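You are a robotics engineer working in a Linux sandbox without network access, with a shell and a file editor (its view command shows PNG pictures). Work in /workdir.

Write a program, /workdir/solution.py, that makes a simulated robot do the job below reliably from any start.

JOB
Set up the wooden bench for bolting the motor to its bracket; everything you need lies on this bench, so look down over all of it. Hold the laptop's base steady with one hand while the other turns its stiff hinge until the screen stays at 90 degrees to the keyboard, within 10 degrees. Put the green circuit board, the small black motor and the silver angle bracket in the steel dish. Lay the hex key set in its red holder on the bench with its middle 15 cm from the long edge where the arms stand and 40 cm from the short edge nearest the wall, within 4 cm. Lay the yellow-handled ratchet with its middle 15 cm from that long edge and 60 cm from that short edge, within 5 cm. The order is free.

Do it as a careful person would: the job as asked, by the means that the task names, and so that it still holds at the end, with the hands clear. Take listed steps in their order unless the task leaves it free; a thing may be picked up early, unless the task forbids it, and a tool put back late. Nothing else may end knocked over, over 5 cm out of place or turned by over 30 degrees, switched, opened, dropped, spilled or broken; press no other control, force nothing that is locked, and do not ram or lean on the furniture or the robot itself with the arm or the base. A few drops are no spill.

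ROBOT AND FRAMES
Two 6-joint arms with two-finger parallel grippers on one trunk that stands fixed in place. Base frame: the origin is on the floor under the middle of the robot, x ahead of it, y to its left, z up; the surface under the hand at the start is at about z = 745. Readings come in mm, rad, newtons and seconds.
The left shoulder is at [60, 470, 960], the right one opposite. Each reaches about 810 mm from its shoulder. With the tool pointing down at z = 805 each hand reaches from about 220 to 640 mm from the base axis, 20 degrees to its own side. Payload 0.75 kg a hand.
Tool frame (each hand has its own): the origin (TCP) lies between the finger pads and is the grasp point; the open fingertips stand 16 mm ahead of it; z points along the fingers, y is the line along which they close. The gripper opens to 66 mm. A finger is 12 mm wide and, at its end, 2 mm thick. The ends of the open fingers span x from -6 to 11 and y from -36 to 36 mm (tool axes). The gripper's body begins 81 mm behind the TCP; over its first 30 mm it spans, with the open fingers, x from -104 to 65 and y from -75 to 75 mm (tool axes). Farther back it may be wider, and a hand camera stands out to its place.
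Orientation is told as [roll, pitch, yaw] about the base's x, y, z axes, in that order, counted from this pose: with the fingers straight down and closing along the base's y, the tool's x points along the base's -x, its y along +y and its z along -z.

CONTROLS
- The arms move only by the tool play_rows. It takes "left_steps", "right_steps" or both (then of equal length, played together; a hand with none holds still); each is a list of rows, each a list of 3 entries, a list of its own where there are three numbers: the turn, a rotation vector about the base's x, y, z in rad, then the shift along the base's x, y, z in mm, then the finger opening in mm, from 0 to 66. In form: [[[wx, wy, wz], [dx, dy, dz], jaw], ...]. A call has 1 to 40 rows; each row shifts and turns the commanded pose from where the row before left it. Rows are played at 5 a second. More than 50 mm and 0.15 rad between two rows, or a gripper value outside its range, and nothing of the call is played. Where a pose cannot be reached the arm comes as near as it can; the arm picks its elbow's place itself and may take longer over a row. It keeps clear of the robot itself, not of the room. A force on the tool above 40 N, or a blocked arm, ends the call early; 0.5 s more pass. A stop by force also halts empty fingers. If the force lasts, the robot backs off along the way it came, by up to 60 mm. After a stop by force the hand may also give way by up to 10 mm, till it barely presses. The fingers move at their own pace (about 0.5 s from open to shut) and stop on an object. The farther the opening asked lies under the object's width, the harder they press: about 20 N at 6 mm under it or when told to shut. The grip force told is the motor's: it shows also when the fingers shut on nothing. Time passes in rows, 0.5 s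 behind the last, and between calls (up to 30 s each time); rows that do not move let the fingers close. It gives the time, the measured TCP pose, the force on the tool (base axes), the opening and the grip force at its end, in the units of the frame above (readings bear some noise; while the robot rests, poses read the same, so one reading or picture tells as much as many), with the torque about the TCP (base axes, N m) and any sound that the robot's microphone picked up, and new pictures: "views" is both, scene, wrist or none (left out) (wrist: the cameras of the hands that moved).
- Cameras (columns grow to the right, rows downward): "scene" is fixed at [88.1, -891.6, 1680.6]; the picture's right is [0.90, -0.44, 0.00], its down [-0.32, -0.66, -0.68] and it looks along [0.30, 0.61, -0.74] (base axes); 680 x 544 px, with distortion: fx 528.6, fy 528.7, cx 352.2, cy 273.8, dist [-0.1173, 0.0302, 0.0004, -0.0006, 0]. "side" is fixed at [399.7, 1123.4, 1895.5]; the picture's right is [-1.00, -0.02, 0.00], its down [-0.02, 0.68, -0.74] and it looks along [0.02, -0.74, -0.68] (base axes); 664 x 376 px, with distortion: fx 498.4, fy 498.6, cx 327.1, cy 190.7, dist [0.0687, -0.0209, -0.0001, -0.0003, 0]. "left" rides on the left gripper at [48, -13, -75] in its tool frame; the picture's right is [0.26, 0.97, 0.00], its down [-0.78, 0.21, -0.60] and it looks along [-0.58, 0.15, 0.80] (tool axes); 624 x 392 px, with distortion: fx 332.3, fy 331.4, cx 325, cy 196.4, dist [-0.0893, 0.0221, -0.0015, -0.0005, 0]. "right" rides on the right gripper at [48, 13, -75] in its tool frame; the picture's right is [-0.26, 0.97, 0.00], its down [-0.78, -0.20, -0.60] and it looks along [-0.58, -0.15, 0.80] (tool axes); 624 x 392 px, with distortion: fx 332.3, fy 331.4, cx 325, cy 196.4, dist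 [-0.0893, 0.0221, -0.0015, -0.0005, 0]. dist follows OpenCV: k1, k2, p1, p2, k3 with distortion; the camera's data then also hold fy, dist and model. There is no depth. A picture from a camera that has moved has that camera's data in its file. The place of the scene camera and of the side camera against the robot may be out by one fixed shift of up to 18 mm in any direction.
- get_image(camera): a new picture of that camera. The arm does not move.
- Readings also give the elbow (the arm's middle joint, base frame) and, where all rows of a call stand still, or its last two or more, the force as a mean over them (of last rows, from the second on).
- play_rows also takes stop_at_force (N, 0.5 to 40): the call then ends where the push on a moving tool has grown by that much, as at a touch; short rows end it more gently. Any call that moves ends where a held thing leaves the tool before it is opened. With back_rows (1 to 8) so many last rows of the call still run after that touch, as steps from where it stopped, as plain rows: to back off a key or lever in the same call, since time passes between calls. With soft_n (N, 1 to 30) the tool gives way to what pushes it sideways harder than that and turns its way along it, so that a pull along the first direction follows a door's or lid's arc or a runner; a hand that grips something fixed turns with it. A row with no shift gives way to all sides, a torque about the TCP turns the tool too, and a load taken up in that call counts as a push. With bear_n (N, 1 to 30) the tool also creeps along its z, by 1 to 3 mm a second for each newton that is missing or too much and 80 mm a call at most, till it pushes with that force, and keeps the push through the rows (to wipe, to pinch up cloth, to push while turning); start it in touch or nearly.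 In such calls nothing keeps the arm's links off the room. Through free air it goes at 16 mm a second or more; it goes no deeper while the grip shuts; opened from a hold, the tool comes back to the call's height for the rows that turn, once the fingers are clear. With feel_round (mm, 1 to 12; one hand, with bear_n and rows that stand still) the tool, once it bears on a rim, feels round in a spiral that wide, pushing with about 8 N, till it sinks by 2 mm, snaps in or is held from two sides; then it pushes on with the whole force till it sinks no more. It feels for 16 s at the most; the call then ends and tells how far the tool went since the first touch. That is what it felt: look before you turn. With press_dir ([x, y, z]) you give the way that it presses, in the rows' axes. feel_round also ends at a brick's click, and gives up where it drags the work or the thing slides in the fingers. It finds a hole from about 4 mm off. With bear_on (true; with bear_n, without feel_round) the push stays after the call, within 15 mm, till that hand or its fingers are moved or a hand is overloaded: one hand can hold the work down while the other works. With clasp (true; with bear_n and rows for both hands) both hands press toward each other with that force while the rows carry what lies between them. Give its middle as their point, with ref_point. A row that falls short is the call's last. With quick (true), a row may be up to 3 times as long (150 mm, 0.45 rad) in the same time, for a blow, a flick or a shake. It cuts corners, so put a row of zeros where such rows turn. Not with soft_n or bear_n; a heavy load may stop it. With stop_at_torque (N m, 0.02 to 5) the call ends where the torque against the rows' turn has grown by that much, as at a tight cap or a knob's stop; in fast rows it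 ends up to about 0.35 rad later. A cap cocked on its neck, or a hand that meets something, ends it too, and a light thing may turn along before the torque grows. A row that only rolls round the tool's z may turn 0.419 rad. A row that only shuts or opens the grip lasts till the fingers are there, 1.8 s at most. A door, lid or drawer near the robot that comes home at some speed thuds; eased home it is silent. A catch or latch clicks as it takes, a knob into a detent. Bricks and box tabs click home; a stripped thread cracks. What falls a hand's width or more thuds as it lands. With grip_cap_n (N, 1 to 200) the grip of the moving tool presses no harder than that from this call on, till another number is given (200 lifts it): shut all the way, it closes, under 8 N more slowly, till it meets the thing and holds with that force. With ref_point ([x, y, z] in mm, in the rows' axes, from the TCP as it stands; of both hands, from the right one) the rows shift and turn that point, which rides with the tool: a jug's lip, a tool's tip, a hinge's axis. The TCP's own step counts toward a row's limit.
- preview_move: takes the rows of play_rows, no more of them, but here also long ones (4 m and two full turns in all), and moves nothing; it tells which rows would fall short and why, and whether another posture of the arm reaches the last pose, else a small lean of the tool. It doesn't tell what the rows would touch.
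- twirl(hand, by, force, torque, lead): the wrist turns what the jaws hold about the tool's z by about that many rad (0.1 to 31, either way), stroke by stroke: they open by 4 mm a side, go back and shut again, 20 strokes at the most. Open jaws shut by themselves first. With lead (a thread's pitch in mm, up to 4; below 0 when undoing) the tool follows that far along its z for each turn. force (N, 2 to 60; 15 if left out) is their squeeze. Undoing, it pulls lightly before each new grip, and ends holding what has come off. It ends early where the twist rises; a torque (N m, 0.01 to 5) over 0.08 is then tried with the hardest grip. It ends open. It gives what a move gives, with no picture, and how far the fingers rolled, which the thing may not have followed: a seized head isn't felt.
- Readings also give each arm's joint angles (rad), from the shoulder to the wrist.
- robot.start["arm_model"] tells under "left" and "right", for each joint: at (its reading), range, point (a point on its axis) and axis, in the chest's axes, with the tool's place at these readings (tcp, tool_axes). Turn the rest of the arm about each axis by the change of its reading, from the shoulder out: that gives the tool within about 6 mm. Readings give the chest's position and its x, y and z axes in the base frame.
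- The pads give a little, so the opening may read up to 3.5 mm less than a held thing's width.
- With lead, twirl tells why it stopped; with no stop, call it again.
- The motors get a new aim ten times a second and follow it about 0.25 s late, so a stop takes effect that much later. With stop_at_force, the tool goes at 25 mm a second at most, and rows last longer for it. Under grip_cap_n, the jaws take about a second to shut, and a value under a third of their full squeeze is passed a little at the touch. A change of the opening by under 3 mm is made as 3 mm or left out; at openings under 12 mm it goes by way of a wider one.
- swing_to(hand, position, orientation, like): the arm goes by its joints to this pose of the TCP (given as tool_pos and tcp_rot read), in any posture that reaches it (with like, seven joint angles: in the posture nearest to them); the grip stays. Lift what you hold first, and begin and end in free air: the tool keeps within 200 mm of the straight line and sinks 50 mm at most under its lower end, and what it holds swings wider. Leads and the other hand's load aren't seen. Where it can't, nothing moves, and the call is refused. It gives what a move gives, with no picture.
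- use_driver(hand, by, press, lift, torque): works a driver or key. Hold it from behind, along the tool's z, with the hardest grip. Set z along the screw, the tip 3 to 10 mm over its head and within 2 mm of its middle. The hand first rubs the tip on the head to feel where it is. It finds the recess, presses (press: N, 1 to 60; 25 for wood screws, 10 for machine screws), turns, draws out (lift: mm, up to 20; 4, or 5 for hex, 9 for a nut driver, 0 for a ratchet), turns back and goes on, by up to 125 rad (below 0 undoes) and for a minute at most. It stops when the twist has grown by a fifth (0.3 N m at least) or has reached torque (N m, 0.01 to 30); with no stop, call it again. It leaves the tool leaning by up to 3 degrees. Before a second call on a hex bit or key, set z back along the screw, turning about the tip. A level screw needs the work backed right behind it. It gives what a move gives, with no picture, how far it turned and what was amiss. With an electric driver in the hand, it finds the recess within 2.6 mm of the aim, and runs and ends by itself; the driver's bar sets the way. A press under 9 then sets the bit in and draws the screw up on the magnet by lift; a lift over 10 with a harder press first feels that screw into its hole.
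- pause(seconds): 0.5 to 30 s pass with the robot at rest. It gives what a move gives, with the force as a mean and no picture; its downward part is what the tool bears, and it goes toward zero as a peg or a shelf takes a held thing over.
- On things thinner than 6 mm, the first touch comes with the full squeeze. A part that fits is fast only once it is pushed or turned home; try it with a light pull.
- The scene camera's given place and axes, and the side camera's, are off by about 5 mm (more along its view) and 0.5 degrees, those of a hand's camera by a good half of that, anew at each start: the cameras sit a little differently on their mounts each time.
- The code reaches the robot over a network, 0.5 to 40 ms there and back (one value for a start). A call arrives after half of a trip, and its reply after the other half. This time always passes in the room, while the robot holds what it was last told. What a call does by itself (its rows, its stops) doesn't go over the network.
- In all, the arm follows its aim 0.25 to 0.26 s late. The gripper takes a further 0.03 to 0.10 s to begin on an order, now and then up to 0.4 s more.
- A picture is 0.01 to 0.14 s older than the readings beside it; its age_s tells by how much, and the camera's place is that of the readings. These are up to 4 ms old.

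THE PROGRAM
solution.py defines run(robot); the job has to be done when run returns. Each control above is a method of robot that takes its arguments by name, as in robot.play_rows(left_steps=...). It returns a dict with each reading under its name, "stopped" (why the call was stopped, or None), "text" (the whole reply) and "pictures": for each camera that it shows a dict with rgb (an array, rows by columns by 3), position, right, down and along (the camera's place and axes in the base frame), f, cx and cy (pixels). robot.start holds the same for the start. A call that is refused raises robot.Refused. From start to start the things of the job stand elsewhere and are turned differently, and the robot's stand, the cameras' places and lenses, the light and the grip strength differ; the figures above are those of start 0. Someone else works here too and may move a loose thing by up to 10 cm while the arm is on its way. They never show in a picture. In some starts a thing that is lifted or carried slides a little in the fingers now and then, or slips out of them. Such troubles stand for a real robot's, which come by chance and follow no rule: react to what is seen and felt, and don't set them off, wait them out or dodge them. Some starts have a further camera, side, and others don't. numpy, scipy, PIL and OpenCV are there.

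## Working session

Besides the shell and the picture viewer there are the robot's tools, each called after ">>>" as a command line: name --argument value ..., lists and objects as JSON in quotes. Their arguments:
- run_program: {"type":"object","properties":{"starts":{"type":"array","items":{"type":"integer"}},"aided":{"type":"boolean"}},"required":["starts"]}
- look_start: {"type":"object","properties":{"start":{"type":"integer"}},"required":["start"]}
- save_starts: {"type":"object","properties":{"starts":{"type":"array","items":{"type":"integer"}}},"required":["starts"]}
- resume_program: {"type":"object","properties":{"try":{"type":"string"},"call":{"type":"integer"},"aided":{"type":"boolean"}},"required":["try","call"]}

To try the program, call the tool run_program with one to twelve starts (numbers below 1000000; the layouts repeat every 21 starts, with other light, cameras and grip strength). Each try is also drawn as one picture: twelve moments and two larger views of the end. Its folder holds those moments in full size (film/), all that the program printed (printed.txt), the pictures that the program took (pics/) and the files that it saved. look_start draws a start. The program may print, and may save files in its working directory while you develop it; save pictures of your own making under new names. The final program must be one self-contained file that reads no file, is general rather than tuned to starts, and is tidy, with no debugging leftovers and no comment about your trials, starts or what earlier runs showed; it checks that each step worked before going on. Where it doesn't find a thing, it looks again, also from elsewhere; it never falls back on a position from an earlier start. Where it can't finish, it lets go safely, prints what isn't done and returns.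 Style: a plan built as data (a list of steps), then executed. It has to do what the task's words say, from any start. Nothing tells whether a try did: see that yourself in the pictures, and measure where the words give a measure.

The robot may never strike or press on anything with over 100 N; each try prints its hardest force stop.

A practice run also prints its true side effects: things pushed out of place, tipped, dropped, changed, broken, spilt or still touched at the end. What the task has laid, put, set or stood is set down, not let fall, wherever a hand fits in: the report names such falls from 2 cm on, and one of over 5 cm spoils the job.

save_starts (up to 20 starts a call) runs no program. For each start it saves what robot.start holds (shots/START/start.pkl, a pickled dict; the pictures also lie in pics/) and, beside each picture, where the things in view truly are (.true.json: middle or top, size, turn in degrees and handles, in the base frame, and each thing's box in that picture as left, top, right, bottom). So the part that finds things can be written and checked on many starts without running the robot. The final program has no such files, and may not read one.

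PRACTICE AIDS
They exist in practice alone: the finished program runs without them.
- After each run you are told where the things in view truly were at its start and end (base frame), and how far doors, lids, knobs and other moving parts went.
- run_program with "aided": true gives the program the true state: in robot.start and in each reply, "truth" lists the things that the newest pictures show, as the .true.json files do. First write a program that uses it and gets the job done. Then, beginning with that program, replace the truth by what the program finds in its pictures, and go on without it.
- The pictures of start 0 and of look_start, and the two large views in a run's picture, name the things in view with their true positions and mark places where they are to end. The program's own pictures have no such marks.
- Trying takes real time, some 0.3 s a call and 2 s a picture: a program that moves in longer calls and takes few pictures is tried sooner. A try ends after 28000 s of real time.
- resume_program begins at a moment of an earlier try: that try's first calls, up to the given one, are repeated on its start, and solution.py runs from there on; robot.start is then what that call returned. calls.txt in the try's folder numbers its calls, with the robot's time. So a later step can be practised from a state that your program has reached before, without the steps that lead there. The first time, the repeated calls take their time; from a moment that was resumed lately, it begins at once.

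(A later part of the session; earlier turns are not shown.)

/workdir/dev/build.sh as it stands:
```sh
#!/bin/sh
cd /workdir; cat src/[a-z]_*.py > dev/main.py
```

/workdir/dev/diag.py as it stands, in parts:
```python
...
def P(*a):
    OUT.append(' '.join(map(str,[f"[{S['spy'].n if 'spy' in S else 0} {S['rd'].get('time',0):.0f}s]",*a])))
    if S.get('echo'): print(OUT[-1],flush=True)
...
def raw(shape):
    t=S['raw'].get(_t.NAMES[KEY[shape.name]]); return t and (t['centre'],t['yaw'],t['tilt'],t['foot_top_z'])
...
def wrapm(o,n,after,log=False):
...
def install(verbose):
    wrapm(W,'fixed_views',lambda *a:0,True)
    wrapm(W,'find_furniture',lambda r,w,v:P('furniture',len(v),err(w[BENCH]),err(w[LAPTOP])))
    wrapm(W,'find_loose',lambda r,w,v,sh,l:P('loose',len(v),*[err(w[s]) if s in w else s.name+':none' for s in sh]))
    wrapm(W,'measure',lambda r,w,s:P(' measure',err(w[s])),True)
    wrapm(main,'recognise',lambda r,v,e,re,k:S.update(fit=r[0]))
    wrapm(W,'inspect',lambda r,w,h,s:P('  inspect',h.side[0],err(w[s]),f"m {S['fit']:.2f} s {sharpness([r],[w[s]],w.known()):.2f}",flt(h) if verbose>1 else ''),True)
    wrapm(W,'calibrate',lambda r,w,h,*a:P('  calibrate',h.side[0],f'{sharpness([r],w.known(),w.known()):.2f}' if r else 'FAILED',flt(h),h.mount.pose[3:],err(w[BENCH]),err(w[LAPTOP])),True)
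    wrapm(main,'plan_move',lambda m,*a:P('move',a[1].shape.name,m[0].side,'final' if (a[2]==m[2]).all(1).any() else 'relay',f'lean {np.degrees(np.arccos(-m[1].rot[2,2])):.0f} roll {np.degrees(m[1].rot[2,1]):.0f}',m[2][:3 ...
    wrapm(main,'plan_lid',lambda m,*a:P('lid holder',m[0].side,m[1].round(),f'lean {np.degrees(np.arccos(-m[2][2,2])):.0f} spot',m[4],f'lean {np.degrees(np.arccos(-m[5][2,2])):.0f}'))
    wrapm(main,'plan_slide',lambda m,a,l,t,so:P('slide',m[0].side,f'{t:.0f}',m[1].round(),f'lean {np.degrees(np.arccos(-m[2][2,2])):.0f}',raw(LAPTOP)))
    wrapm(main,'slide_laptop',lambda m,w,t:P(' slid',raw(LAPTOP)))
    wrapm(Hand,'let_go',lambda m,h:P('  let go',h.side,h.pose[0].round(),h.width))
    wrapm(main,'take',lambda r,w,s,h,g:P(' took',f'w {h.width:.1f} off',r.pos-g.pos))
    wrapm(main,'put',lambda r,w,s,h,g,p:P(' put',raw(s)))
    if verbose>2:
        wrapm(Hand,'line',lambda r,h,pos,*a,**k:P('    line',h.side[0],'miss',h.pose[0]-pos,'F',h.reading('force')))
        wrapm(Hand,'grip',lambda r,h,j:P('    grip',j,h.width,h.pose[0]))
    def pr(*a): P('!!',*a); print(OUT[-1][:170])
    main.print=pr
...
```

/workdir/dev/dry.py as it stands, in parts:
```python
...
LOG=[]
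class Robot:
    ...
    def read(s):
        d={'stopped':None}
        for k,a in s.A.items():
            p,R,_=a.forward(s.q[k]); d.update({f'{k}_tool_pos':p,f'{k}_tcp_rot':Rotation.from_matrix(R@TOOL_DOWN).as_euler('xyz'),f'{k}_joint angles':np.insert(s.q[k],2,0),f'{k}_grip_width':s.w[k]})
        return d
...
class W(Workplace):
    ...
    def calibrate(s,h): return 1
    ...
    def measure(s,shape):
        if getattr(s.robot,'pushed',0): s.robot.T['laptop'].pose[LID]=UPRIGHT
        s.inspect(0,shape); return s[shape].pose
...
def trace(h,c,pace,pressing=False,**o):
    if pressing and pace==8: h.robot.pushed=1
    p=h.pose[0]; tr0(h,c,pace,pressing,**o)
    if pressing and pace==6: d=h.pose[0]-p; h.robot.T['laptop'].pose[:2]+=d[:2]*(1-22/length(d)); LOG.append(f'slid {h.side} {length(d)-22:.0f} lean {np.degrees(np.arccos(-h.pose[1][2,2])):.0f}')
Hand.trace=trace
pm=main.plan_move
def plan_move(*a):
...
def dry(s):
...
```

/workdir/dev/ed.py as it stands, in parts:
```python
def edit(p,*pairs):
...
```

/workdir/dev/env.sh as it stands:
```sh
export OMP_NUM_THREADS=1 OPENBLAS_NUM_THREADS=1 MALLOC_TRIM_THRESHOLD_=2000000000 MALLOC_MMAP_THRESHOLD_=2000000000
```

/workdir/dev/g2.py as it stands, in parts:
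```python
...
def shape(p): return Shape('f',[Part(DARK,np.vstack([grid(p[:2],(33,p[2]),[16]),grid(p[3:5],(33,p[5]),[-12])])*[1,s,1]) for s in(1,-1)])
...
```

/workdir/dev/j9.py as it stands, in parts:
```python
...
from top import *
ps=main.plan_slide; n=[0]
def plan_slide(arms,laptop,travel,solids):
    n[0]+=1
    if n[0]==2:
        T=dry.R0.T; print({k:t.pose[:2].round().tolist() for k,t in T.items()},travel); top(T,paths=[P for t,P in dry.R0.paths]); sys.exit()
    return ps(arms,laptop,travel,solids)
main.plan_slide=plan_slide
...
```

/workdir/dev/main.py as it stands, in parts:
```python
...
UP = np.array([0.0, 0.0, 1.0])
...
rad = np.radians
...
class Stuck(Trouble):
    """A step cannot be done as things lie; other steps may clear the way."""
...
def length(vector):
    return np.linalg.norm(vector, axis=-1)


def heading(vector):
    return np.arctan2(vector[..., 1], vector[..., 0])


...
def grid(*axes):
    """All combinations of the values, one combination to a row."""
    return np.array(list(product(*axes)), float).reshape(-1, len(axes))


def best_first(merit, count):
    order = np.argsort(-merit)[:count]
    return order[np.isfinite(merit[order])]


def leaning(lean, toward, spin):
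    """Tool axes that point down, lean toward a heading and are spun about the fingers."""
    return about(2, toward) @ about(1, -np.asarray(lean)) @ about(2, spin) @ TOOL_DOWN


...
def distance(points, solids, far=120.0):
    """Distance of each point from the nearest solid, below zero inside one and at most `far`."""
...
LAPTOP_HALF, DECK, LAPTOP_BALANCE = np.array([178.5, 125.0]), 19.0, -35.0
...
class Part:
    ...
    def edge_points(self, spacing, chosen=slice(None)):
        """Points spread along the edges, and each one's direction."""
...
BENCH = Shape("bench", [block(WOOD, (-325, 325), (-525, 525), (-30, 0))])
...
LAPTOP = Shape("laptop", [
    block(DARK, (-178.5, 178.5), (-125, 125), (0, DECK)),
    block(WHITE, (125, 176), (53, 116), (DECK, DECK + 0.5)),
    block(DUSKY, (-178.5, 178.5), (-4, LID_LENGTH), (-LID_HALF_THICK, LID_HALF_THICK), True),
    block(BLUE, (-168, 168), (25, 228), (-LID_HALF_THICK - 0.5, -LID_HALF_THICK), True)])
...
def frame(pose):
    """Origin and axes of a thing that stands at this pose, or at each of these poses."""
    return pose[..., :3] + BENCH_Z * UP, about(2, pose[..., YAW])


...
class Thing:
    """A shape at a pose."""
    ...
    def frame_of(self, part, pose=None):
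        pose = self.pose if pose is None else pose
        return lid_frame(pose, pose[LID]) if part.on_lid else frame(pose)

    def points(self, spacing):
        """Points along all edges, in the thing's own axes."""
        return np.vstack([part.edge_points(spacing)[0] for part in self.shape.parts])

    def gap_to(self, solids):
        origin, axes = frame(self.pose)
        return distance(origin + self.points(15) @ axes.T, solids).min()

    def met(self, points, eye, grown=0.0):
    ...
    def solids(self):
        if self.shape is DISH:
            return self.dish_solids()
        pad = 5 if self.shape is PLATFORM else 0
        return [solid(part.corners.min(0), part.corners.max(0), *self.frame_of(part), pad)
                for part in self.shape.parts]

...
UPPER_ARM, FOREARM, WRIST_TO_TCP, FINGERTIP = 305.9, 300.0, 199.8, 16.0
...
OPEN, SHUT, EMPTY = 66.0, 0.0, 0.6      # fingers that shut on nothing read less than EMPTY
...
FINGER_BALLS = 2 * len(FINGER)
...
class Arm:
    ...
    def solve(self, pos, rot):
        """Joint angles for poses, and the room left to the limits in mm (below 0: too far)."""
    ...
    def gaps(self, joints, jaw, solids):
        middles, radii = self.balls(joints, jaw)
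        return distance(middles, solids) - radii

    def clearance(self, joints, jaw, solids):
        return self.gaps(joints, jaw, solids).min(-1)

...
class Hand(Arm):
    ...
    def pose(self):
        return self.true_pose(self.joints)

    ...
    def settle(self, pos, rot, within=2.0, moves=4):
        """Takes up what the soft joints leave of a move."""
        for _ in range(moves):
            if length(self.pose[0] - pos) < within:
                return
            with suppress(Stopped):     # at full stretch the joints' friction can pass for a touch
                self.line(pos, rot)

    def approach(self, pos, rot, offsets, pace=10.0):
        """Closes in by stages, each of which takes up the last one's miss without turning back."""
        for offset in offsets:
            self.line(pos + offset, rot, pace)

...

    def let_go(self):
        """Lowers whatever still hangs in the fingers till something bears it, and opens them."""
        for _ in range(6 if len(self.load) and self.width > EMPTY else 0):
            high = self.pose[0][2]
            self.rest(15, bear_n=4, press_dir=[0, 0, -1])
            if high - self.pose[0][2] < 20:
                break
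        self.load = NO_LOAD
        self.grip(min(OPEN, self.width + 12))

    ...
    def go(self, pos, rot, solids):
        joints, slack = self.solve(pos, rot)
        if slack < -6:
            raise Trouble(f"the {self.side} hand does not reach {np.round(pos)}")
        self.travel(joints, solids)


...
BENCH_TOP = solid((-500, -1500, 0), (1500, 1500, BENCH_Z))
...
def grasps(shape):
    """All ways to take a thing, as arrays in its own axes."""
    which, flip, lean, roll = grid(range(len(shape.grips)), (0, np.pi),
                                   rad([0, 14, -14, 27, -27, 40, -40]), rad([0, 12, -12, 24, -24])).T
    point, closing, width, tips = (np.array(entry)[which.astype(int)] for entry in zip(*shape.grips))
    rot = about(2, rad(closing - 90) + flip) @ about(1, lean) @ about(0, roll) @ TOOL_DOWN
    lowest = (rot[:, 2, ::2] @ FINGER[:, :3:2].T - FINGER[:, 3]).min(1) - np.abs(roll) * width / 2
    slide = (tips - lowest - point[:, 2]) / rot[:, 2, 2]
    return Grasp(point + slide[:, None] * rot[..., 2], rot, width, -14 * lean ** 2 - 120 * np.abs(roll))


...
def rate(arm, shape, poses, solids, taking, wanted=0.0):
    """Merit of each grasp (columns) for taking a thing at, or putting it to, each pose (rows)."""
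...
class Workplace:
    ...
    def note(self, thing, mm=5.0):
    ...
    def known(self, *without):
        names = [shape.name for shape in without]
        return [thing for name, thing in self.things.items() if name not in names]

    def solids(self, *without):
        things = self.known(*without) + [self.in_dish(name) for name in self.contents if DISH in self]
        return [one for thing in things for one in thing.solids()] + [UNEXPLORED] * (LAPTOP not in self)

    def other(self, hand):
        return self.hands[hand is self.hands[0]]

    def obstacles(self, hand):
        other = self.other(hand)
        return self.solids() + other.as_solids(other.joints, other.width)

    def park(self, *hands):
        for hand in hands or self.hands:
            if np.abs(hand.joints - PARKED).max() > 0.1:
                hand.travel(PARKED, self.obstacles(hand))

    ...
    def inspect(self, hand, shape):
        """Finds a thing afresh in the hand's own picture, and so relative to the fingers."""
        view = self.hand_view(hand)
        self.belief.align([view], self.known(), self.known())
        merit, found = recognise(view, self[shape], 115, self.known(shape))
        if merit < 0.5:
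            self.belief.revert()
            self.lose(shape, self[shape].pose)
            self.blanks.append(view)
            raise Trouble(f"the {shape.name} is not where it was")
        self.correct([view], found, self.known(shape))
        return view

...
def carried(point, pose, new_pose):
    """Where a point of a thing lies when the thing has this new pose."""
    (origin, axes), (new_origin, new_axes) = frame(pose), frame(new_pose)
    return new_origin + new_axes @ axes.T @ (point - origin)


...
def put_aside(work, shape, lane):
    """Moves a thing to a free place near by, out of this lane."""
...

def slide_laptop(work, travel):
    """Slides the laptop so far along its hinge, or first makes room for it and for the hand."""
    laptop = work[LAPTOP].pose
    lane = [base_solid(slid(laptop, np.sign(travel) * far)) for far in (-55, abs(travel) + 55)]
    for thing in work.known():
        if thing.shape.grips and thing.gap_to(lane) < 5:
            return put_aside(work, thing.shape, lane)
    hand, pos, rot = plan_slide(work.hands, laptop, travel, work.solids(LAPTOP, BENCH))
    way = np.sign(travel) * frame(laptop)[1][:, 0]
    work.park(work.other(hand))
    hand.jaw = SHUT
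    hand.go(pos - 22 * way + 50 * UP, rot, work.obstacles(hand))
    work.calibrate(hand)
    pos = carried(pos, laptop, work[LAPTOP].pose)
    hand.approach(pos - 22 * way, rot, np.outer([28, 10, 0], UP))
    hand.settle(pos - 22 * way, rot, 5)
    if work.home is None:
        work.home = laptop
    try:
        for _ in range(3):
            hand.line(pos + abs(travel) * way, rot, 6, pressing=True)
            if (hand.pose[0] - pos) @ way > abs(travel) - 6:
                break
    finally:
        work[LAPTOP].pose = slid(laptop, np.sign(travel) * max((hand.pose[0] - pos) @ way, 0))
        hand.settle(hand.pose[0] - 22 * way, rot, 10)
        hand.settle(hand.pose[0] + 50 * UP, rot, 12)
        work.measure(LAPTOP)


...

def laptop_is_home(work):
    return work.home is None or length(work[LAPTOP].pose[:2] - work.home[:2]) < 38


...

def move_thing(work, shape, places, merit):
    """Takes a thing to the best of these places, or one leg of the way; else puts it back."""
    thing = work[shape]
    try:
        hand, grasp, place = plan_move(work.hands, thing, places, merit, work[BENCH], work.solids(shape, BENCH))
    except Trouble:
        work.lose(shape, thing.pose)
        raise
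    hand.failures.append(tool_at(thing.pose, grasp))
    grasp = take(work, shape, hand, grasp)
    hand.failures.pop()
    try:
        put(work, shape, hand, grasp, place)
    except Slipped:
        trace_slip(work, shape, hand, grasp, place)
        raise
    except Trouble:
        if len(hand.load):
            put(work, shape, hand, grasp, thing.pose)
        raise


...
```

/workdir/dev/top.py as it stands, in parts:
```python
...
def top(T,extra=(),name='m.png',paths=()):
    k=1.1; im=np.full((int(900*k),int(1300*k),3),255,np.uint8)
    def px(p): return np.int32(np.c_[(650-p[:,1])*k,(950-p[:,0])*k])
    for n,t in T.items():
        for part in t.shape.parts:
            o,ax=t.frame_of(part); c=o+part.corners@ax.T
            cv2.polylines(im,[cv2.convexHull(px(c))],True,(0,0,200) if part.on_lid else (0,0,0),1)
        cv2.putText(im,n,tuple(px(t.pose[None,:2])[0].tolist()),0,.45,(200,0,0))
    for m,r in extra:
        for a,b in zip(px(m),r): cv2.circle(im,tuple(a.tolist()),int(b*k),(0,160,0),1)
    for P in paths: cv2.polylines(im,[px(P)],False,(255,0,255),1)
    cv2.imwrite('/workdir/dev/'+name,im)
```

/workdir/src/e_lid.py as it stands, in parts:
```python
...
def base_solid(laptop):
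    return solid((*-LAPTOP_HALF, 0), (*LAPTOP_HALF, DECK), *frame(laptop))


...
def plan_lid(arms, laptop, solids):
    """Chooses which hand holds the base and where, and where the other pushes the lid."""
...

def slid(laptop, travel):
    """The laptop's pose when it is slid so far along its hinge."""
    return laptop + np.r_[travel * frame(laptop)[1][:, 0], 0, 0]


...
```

```bash
cd /workdir/dev; . ./env.sh; cat ed.py; cat > /tmp/e1.py <<'E'
import sys; sys.path.insert(0,'/workdir/dev')
from ed import edit
edit('b_shapes',('''        origin, axes = frame(self.pose)
        return distance(origin + self.points(15) @ axes.T, solids).min()
''','''        points = [origin + part.edge_points(15)[0] @ axes.T
                  for part in self.shape.parts for origin, axes in [self.frame_of(part)]]
        return distance(np.vstack(points), solids).min()

    def slid(self, shift):
        return Thing(self.shape, self.pose + np.r_[shift, 0, 0])
'''))
edit('d_arm',('''    def let_go(self):''','''    def push(self, pos, rot, way, far):
        """Pushes so far beyond this place, by short stages that keep the soft arm on its line."""
        for _ in range(int(far / 8) + 8):
            gone = (self.pose[0] - pos) @ way
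            if gone > far - 3:
                return
            self.line(pos + min(gone + 15, far + 5) * way, rot, 5, pressing=True)

    def let_go(self):'''))
edit('e_lid',(('def slid(laptop, travel):',None),'''def plan_slide(arms, thing, spots, shift, solids):
    """Hand and tool pose for sliding a thing by a level push of the fingertips at one of the spots."""
    if min(thing.slid(share * shift).gap_to(solids) for share in (0.25, 0.5, 0.75, 1)) < 12:
        raise Stuck(f"something lies in the way of the {thing.shape.name}")
    lean, toward, spin, spot = grid(rad([0, 10, 20, 28, 35, 44, 50, 55]), rad(range(-80, 81, 20)),
                                    rad(range(-90, 91, 45)), range(len(spots))).T
    way, tip = shift / length(shift), spots[spot.astype(int)] + 8 * UP
    stations = np.array([50 * UP - 22 * way, -22 * way, 0 * way, shift + 5 * way])
    options = []
    for arm in arms:
        rot = leaning(lean, heading(tip - arm.shoulder) + toward, spin)
        pos = tip - FINGERTIP * rot[..., 2]
        joints, slack = arm.solve(pos[:, None] + stations, rot[:, None])
        before = arm.gaps(joints[:, :3], SHUT, thing.solids())
        after = arm.gaps(joints[:, 3], SHUT, thing.slid(shift).solids())
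        gap = np.min([before[:, :2].min((1, 2)) + 10,
                      np.minimum(before[:, 2], after)[:, FINGER_BALLS:].min(1),
                      arm.gaps(joints[:, 1], SHUT, [BENCH_TOP])[:, FINGER_BALLS:].min(1) + 10,
                      arm.clearance(joints, SHUT, solids).min(1)], 0)
        merit = np.minimum(gap, 2 * slack.min(1)).clip(max=25)
        digs_in = (rot[..., 2] @ way).clip(0)
        merit = np.where(merit > 5, merit - 14 * lean - 25 * digs_in - 2 * np.abs(spin) - 4 * spot, -np.inf)
        options += [(merit[i], arm, pos[i], rot[i]) for i in best_first(merit, 1)]
    if not options:
        raise Stuck(f"no way to reach the side of the {thing.shape.name}")
    return max(options, key=itemgetter(0))[1:]
'''))
edit('f_moves',('rad([0, 12, -12, 24, -24])','rad([0, 12, -12])'))
edit('g_world',('if merit < 0.5:','if merit < 0.6:'))
edit('h_skills',(('def slide_laptop(work, travel):','def laptop_is_home'),'''def slide(work, shape, spots, shift):
    """Slides a thing over the bench, with the shut fingers at one of these spots beside it."""
    planned, way = work[shape].pose, shift / length(shift)
    hand, pos, rot = plan_slide(work.hands, work[shape], spots, shift, work.solids(shape, BENCH))
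    work.park(work.other(hand))
    hand.jaw = SHUT
    hand.go(pos - 22 * way + 50 * UP, rot, work.obstacles(hand))
    work.calibrate(hand)
    pos = carried(pos, planned, work[shape].pose)
    hand.approach(pos - 22 * way, rot, np.outer([28, 10, 0], UP))
    hand.settle(pos - 22 * way, rot, 5)
    try:
        hand.push(pos, rot, way, length(shift))
    finally:
        work.note(work[shape].slid(way * max((hand.pose[0] - pos) @ way, 0)), 10)
        hand.settle(hand.pose[0] - 22 * way, rot, 10)
        hand.settle(hand.pose[0] + 50 * UP, rot, 12)
        work.measure(shape)


def slide_laptop(work, travel):
    """Slides the laptop so far along its hinge, or first makes room for it and for the hand."""
    laptop = work[LAPTOP]
    origin, axes = frame(laptop.pose)
    way = np.sign(travel) * axes[:, 0]
    lane = [base_solid(laptop.slid(far * way).pose) for far in (-55, abs(travel) + 55)]
    for thing in work.known():
        if thing.shape.grips and thing.gap_to(lane) < 5:
            return put_aside(work, thing.shape, lane)
    if work.home is None:
        work.home = origin
    spots = origin - (LAPTOP_HALF[0] + 6) * way + np.outer(LAPTOP_BALANCE + np.array([0, 20]), axes[:, 1])
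    slide(work, LAPTOP, spots, abs(travel) * way)


def bring_within_reach(work):
    laptop = work[LAPTOP]
    for travel in (15, -15, 30, -30, 45, -45, 60, -60, 75, -75):
        try:
            plan_lid(work.hands, laptop.slid(travel * frame(laptop.pose)[1][:, 0]).pose, work.solids(LAPTOP, BENCH))
        except Stuck:
            continue
        return slide_laptop(work, travel + np.copysign(8, travel))
    raise Stuck("no way to reach the laptop with both hands")


'''),
('work.home[:2]) < 38','work.home[:2]) < 35'),
('''    laptop = work[LAPTOP].pose
    travel = (frame(work.home)[0] - frame(laptop)[0]) @ frame(laptop)[1][:, 0]
''','''    origin, axes = frame(work[LAPTOP].pose)
    travel = (work.home - origin) @ axes[:, 0]
'''),
('''def move_thing(work, shape, places, merit):
    """Takes a thing to the best of these places, or one leg of the way; else puts it back."""
    thing = work[shape]
''','''def draw_nearer(work, shape):
    """Rakes a thing toward the nearer shoulder."""
    origin, axes = frame(work[shape].pose)
    middle = origin + axes @ shape.grips[0].point * [1, 1, 0]
    inward = min(((hand.shoulder - middle) * [1, 1, 0] for hand in work.hands), key=length)
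    way = inward / length(inward)
    line = middle - np.outer(np.arange(150), way)
    behind = line[distance(line, work[shape].solids()) > 6][:1]
    slide(work, shape, behind, 70 * way)


def move_thing(work, shape, places, merit):
    """Takes a thing to the best of these places, or one leg of the way; else puts it back."""
    thing = work[shape]
    if max(rate(hand, shape, thing.pose[None], [], True).max() for hand in work.hands) < -8:
        with suppress(Stuck):
            return draw_nearer(work, shape)
'''))
E
python /tmp/e1.py; sh build.sh
python - <<'E'
import re
s=open('/workdir/dev/diag.py').read()
s=s.replace("""lambda m,a,l,t,so:P('slide',m[0].side,f'{t:.0f}',m[1].round(),f'lean {np.degrees(np.arccos(-m[2][2,2])):.0f}',raw(LAPTOP))""","""lambda m,a,t,sp,sh,so:P('slide',t.shape.name,m[0].side,sh.round(),m[1].round(),f'lean {np.degrees(np.arccos(-m[2][2,2])):.0f}',m[2][:,2].round(2),raw(t.shape))""")
s=s.replace("""wrapm(main,'slide_laptop',lambda m,w,t:P(' slid',raw(LAPTOP)))""","""wrapm(main,'slide',lambda m,w,s,*a:P(' slid',raw(s)))""")
open('/workdir/dev/diag.py','w').write(s)
s=open('/workdir/dev/dry.py').read()
a=s.index("    if pressing and pace==6"); b=s.index("Hand.trace=trace")
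s=s[:a]+s[b:]
s=s.replace("pm=main.plan_move","""ps=main.plan_slide
def plan_slide(arms,thing,spots,shift,so):
    m=ps(arms,thing,spots,shift,so); t=next(t for t in arms[0].robot.T.values() if t.shape is thing.shape); t.pose[:2]+=shift[:2]
    LOG.append(f'slid {thing.shape.name} {m[0].side} {length(shift):.0f} lean {np.degrees(np.arccos(-m[2][2,2])):.0f} {m[2][:,2].round(2)}'); return m
main.plan_slide=plan_slide
pm=main.plan_move""")
open('/workdir/dev/dry.py','w').write(s)
E
grep -n "slid(" ../src/*.py | cut -c1-140; python dry.py 17
```

```text
def edit(p,*pairs):
    p='/workdir/src/'+p+'.py'; s=open(p).read()
    for a,b in pairs:
        if isinstance(a,tuple):
            i=s.index(a[0]); j=s.index(a[1],i) if a[1] else len(s); s=s[:i]+b+s[j:]
        else:
            assert a in s,a; s=s.replace(a,b)
    open(p,'w').write(s)
../src/b_shapes.py:135:    def slid(self, shift):
../src/e_lid.py:100:    if min(thing.slid(share * shift).gap_to(solids) for share in (0.25, 0.5, 0.75, 1)) < 12:
../src/e_lid.py:112:        after = arm.gaps(joints[:, 3], SHUT, thing.slid(shift).solids())
../src/h_skills.py:41:        work.note(work[shape].slid(way * max((hand.pose[0] - pos) @ way, 0)), 10)
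../src/h_skills.py:52:    lane = [base_solid(laptop.slid(far * way).pose) for far in (-55, abs(travel) + 55)]
../src/h_skills.py:66:            plan_lid(work.hands, laptop.slid(travel * frame(laptop.pose)[1][:, 0]).pose, work.solids(LAPTOP, BENCH))
17 boa:L14 bra:L0 slid laptop left 68 lean 35 [ 0.5  0.2 -0.8] slid laptop left 68 lean 20 [ 0.3  0.2 -0.9] boa:L0 mot:L27 bra:L0 set:L27 slid ratchet right 70 lean 35 [ 0.4  0.5 -0.8] rat:R27 | z [ 66  72 106 126 135  85  64] len 1685 over 0 rows 1232 cpu 46
```

```bash
cd /workdir/dev; . ./env.sh; python - <<'E'
from ed import edit
edit('h_skills',('''    if max(rate(hand, shape, thing.pose[None], [], True).max() for hand in work.hands) < -8:
''','''    if all(length(thing.pose[:2] - hand.shoulder[:2]) > 590
           and rate(hand, shape, thing.pose[None], [], True).max() < -8 for hand in work.hands):
'''))
E
sh build.sh; cat ../solution.py
```

```text
import sys
sys.path.insert(0, '/workdir/dev')
import diag
def run(robot):
    diag.run(robot, 2)
```

>>> run_program --starts '[17,80,101,122]' --aided true

```text
start 17: the program ran to its end; ended at 780 s after 273 calls; force stops 6, the hardest at 40 N; side effects: none; picture: runs/022_start17/film.png
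truly, at the start (base frame, mm): laptop middle [641.0, 296.0, 754.0], turned -130.0 degrees; laptop lid middle [489.0, 421.0, 857.0], turned to 130.3 degrees (shut 0.0, open 135.0); driver board middle [392.0, 201.0, 754.0], turned 29.0 degrees; steel parts dish middle [329.0, 390.0, 767.0], turned -120.0 degrees; stepper motor middle [435.0, -22.0, 774.0], turned -93.0 degrees; angle bracket middle [486.0, 110.0, 760.0], turned -6.0 degrees; hex key set middle [234.0, 104.0, 759.0], turned -174.0 degrees; packing bench top [566.0, 177.0, 745.0], turned -45.0 degrees; ratchet middle [629.0, -133.0, 761.0], turned -45.0 degrees
truly, at the end (base frame, mm): laptop middle [633.0, 287.0, 754.0], turned -128.0 degrees; laptop lid middle [539.0, 361.0, 887.0], turned to 89.2 degrees (shut 0.0, open 135.0); driver board middle [327.0, 380.0, 760.0], turned 150.0 degrees; steel parts dish middle [333.0, 392.0, 767.0], turned -120.0 degrees; stepper motor middle [350.0, 415.0, 778.0], turned 60.0 degrees; angle bracket middle [323.0, 372.0, 785.0], turned -120.0 degrees; hex key set middle [357.0, 137.0, 759.0], turned 134.0 degrees; packing bench top [566.0, 177.0, 745.0], turned -45.0 degrees; ratchet middle [502.0, 0.0, 761.0], turned 15.0 degrees
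truly, parts that move: laptop lid turns from 0 (shut) to 135 (open) degrees: 130.3 at the start, 89.2 to 135 on the way, 89.2 at the end; laptop power button slides from 0 (shut) to 2 (open) mm: -0 at the start, -0 to -0 on the way, -0 at the end
[61 184s] !! turn the laptop's screen to 90 degrees: the left hand was stopped: stopped in row 5 (left hand): the force on the tool passed its limit at 40 N (the readings
[78 233s] !! turn the laptop's screen to 90 degrees: the left hand was stopped: stopped in row 9 (left hand): the force on the tool passed its limit at 40 N (the readings
[92 275s] !! turn the laptop's screen to 90 degrees: the left hand was stopped: stopped in row 8 (left hand): the force on the tool passed its limit at 40 N (the readings
[109 325s] !! turn the laptop's screen to 90 degrees: the left hand was stopped: stopped in row 6 (left hand): the force on the tool passed its limit at 40 N (the reading
[152 489s] !! leave the laptop where it stood: the left hand was stopped: stopped in row 4 (left hand): the arm was blocked (hand on something outside); the commanded pos
[273 761s] end; cpu 325 wall 1160

start 80: the program ran to its end; ended at 845 s after 288 calls; force stops 4, the hardest at 40 N; side effects: none; picture: runs/022_start80/film.png
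truly, at the start (base frame, mm): laptop middle [641.0, 296.0, 754.0], turned -130.0 degrees; laptop lid middle [489.0, 421.0, 857.0], turned to 130.3 degrees (shut 0.0, open 135.0); driver board middle [392.0, 201.0, 754.0], turned 29.0 degrees; steel parts dish middle [329.0, 390.0, 767.0], turned -120.0 degrees; stepper motor middle [435.0, -22.0, 774.0], turned -93.0 degrees; angle bracket middle [486.0, 110.0, 760.0], turned -6.0 degrees; hex key set middle [234.0, 104.0, 759.0], turned -174.0 degrees; packing bench top [566.0, 177.0, 745.0], turned -45.0 degrees; ratchet middle [629.0, -133.0, 761.0], turned -45.0 degrees
truly, at the end (base frame, mm): laptop middle [637.0, 293.0, 754.0], turned -129.0 degrees; laptop lid middle [544.0, 367.0, 887.0], turned to 89.2 degrees (shut 0.0, open 135.0); driver board middle [326.0, 382.0, 758.0], turned 154.0 degrees; steel parts dish middle [330.0, 389.0, 767.0], turned -120.0 degrees; stepper motor middle [342.0, 417.0, 779.0], turned 64.0 degrees; angle bracket middle [316.0, 374.0, 782.0], turned -117.0 degrees; hex key set middle [362.0, 137.0, 759.0], turned 45.0 degrees; packing bench top [566.0, 177.0, 745.0], turned -45.0 degrees; ratchet middle [499.0, -1.0, 761.0], turned 15.0 degrees
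truly, parts that move: laptop lid turns from 0 (shut) to 135 (open) degrees: 130.3 at the start, 89.2 to 135 on the way, 89.2 at the end; laptop power button slides from 0 (shut) to 2 (open) mm: -0 at the start, -0 to -0 on the way, -0 at the end
[62 184s] !! turn the laptop's screen to 90 degrees: the left hand was stopped: stopped in row 6 (left hand): the force on the tool passed its limit at 40 N (the readings
[77 228s] !! turn the laptop's screen to 90 degrees: the left hand was stopped: stopped in row 5 (left hand): the force on the tool passed its limit at 40 N (the readings
[92 272s] !! turn the laptop's screen to 90 degrees: the left hand was stopped: stopped in row 5 (left hand): the force on the tool passed its limit at 40 N (the readings
[109 320s] !! turn the laptop's screen to 90 degrees: the left hand was stopped: stopped in row 6 (left hand): the force on the tool passed its limit at 40 N (the reading
[288 823s] end; cpu 361 wall 1290

start 101: the program ran to its end; ended at 1058 s after 373 calls; force stops 2, the hardest at 40 N; side effects: none; picture: runs/022_start101/film.png
truly, at the start (base frame, mm): laptop middle [641.0, 296.0, 754.0], turned -130.0 degrees; laptop lid middle [489.0, 421.0, 857.0], turned to 130.3 degrees (shut 0.0, open 135.0); driver board middle [392.0, 201.0, 754.0], turned 29.0 degrees; steel parts dish middle [329.0, 390.0, 767.0], turned -120.0 degrees; stepper motor middle [435.0, -22.0, 774.0], turned -93.0 degrees; angle bracket middle [486.0, 110.0, 760.0], turned -6.0 degrees; hex key set middle [234.0, 104.0, 759.0], turned -174.0 degrees; packing bench top [566.0, 177.0, 745.0], turned -45.0 degrees; ratchet middle [629.0, -133.0, 761.0], turned -45.0 degrees
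truly, at the end (base frame, mm): laptop middle [663.0, 330.0, 754.0], turned -130.0 degrees; laptop lid middle [572.0, 406.0, 887.0], turned to 89.3 degrees (shut 0.0, open 135.0); driver board middle [321.0, 373.0, 758.0], turned 151.0 degrees; steel parts dish middle [326.0, 382.0, 767.0], turned -120.0 degrees; stepper motor middle [337.0, 404.0, 779.0], turned 61.0 degrees; angle bracket middle [316.0, 366.0, 782.0], turned -120.0 degrees; hex key set middle [362.0, 137.0, 759.0], turned 29.0 degrees; packing bench top [566.0, 177.0, 745.0], turned -45.0 degrees; ratchet middle [503.0, 7.0, 761.0], turned 45.0 degrees
truly, parts that move: laptop lid turns from 0 (shut) to 135 (open) degrees: 130.3 at the start, 89.3 to 135 on the way, 89.3 at the end; laptop power button slides from 0 (shut) to 2 (open) mm: -0 at the start, -0 to -0 on the way, -0 at the end
[62 181s] !! turn the laptop's screen to 90 degrees: the left hand was stopped: stopped in row 6 (left hand): the force on the tool passed its limit at 40 N (the readings
[82 234s] !! turn the laptop's screen to 90 degrees: the left hand was stopped: stopped in row 7 (left hand): the force on the tool passed its limit at 40 N (the readings
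[140 443s] !! leave the laptop where it stood: no way to reach the side of the laptop
[140 443s] !! leave the laptop where it stood: no way to reach the side of the laptop
[282 788s] !! leave the laptop where it stood: no way to reach the side of the laptop
[282 788s] !! leave the laptop where it stood: no way to reach the side of the laptop
[327 937s] !! leave the laptop where it stood: no way to reach the side of the laptop
[327 937s] !! leave the laptop where it stood: no way to reach the side of the laptop
[336 966s] !! lay the ratchet at its place: what the right hand held has slipped
[373 1041s] !! NOT DONE: leave the laptop where it stood
[373 1041s] end; cpu 439 wall 1699

start 122: the program ran to its end; ended at 745 s after 256 calls; force stops 2, the hardest at 40 N; side effects: none; picture: runs/022_start122/film.png
truly, at the start (base frame, mm): laptop middle [641.0, 296.0, 754.0], turned -130.0 degrees; laptop lid middle [489.0, 421.0, 857.0], turned to 130.3 degrees (shut 0.0, open 135.0); driver board middle [392.0, 201.0, 754.0], turned 29.0 degrees; steel parts dish middle [329.0, 390.0, 767.0], turned -120.0 degrees; stepper motor middle [435.0, -22.0, 774.0], turned -93.0 degrees; angle bracket middle [486.0, 110.0, 760.0], turned -6.0 degrees; hex key set middle [234.0, 104.0, 759.0], turned -174.0 degrees; packing bench top [566.0, 177.0, 745.0], turned -45.0 degrees; ratchet middle [629.0, -133.0, 761.0], turned -45.0 degrees
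truly, at the end (base frame, mm): laptop middle [643.0, 288.0, 754.0], turned -131.0 degrees; laptop lid middle [552.0, 367.0, 887.0], turned to 89.7 degrees (shut 0.0, open 135.0); driver board middle [325.0, 378.0, 758.0], turned 151.0 degrees; steel parts dish middle [328.0, 387.0, 767.0], turned -119.0 degrees; stepper motor middle [344.0, 411.0, 779.0], turned 63.0 degrees; angle bracket middle [311.0, 375.0, 782.0], turned -120.0 degrees; hex key set middle [360.0, 137.0, 759.0], turned 45.0 degrees; packing bench top [566.0, 177.0, 745.0], turned -45.0 degrees; ratchet middle [501.0, 1.0, 761.0], turned 15.0 degrees
truly, parts that move: laptop lid turns from 0 (shut) to 135 (open) degrees: 130.3 at the start, 89.7 to 135 on the way, 89.7 at the end; laptop power button slides from 0 (shut) to 2 (open) mm: -0 at the start, -0 to -0 on the way, -0 at the end
[61 179s] !! turn the laptop's screen to 90 degrees: the left hand was stopped: stopped in row 3 (left hand): the force on the tool passed its limit at 40 N (the readings
[80 231s] !! turn the laptop's screen to 90 degrees: the left hand was stopped: stopped in row 8 (left hand): the force on the tool passed its limit at 40 N (the readings
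[256 724s] end; cpu 316 wall 1102
```

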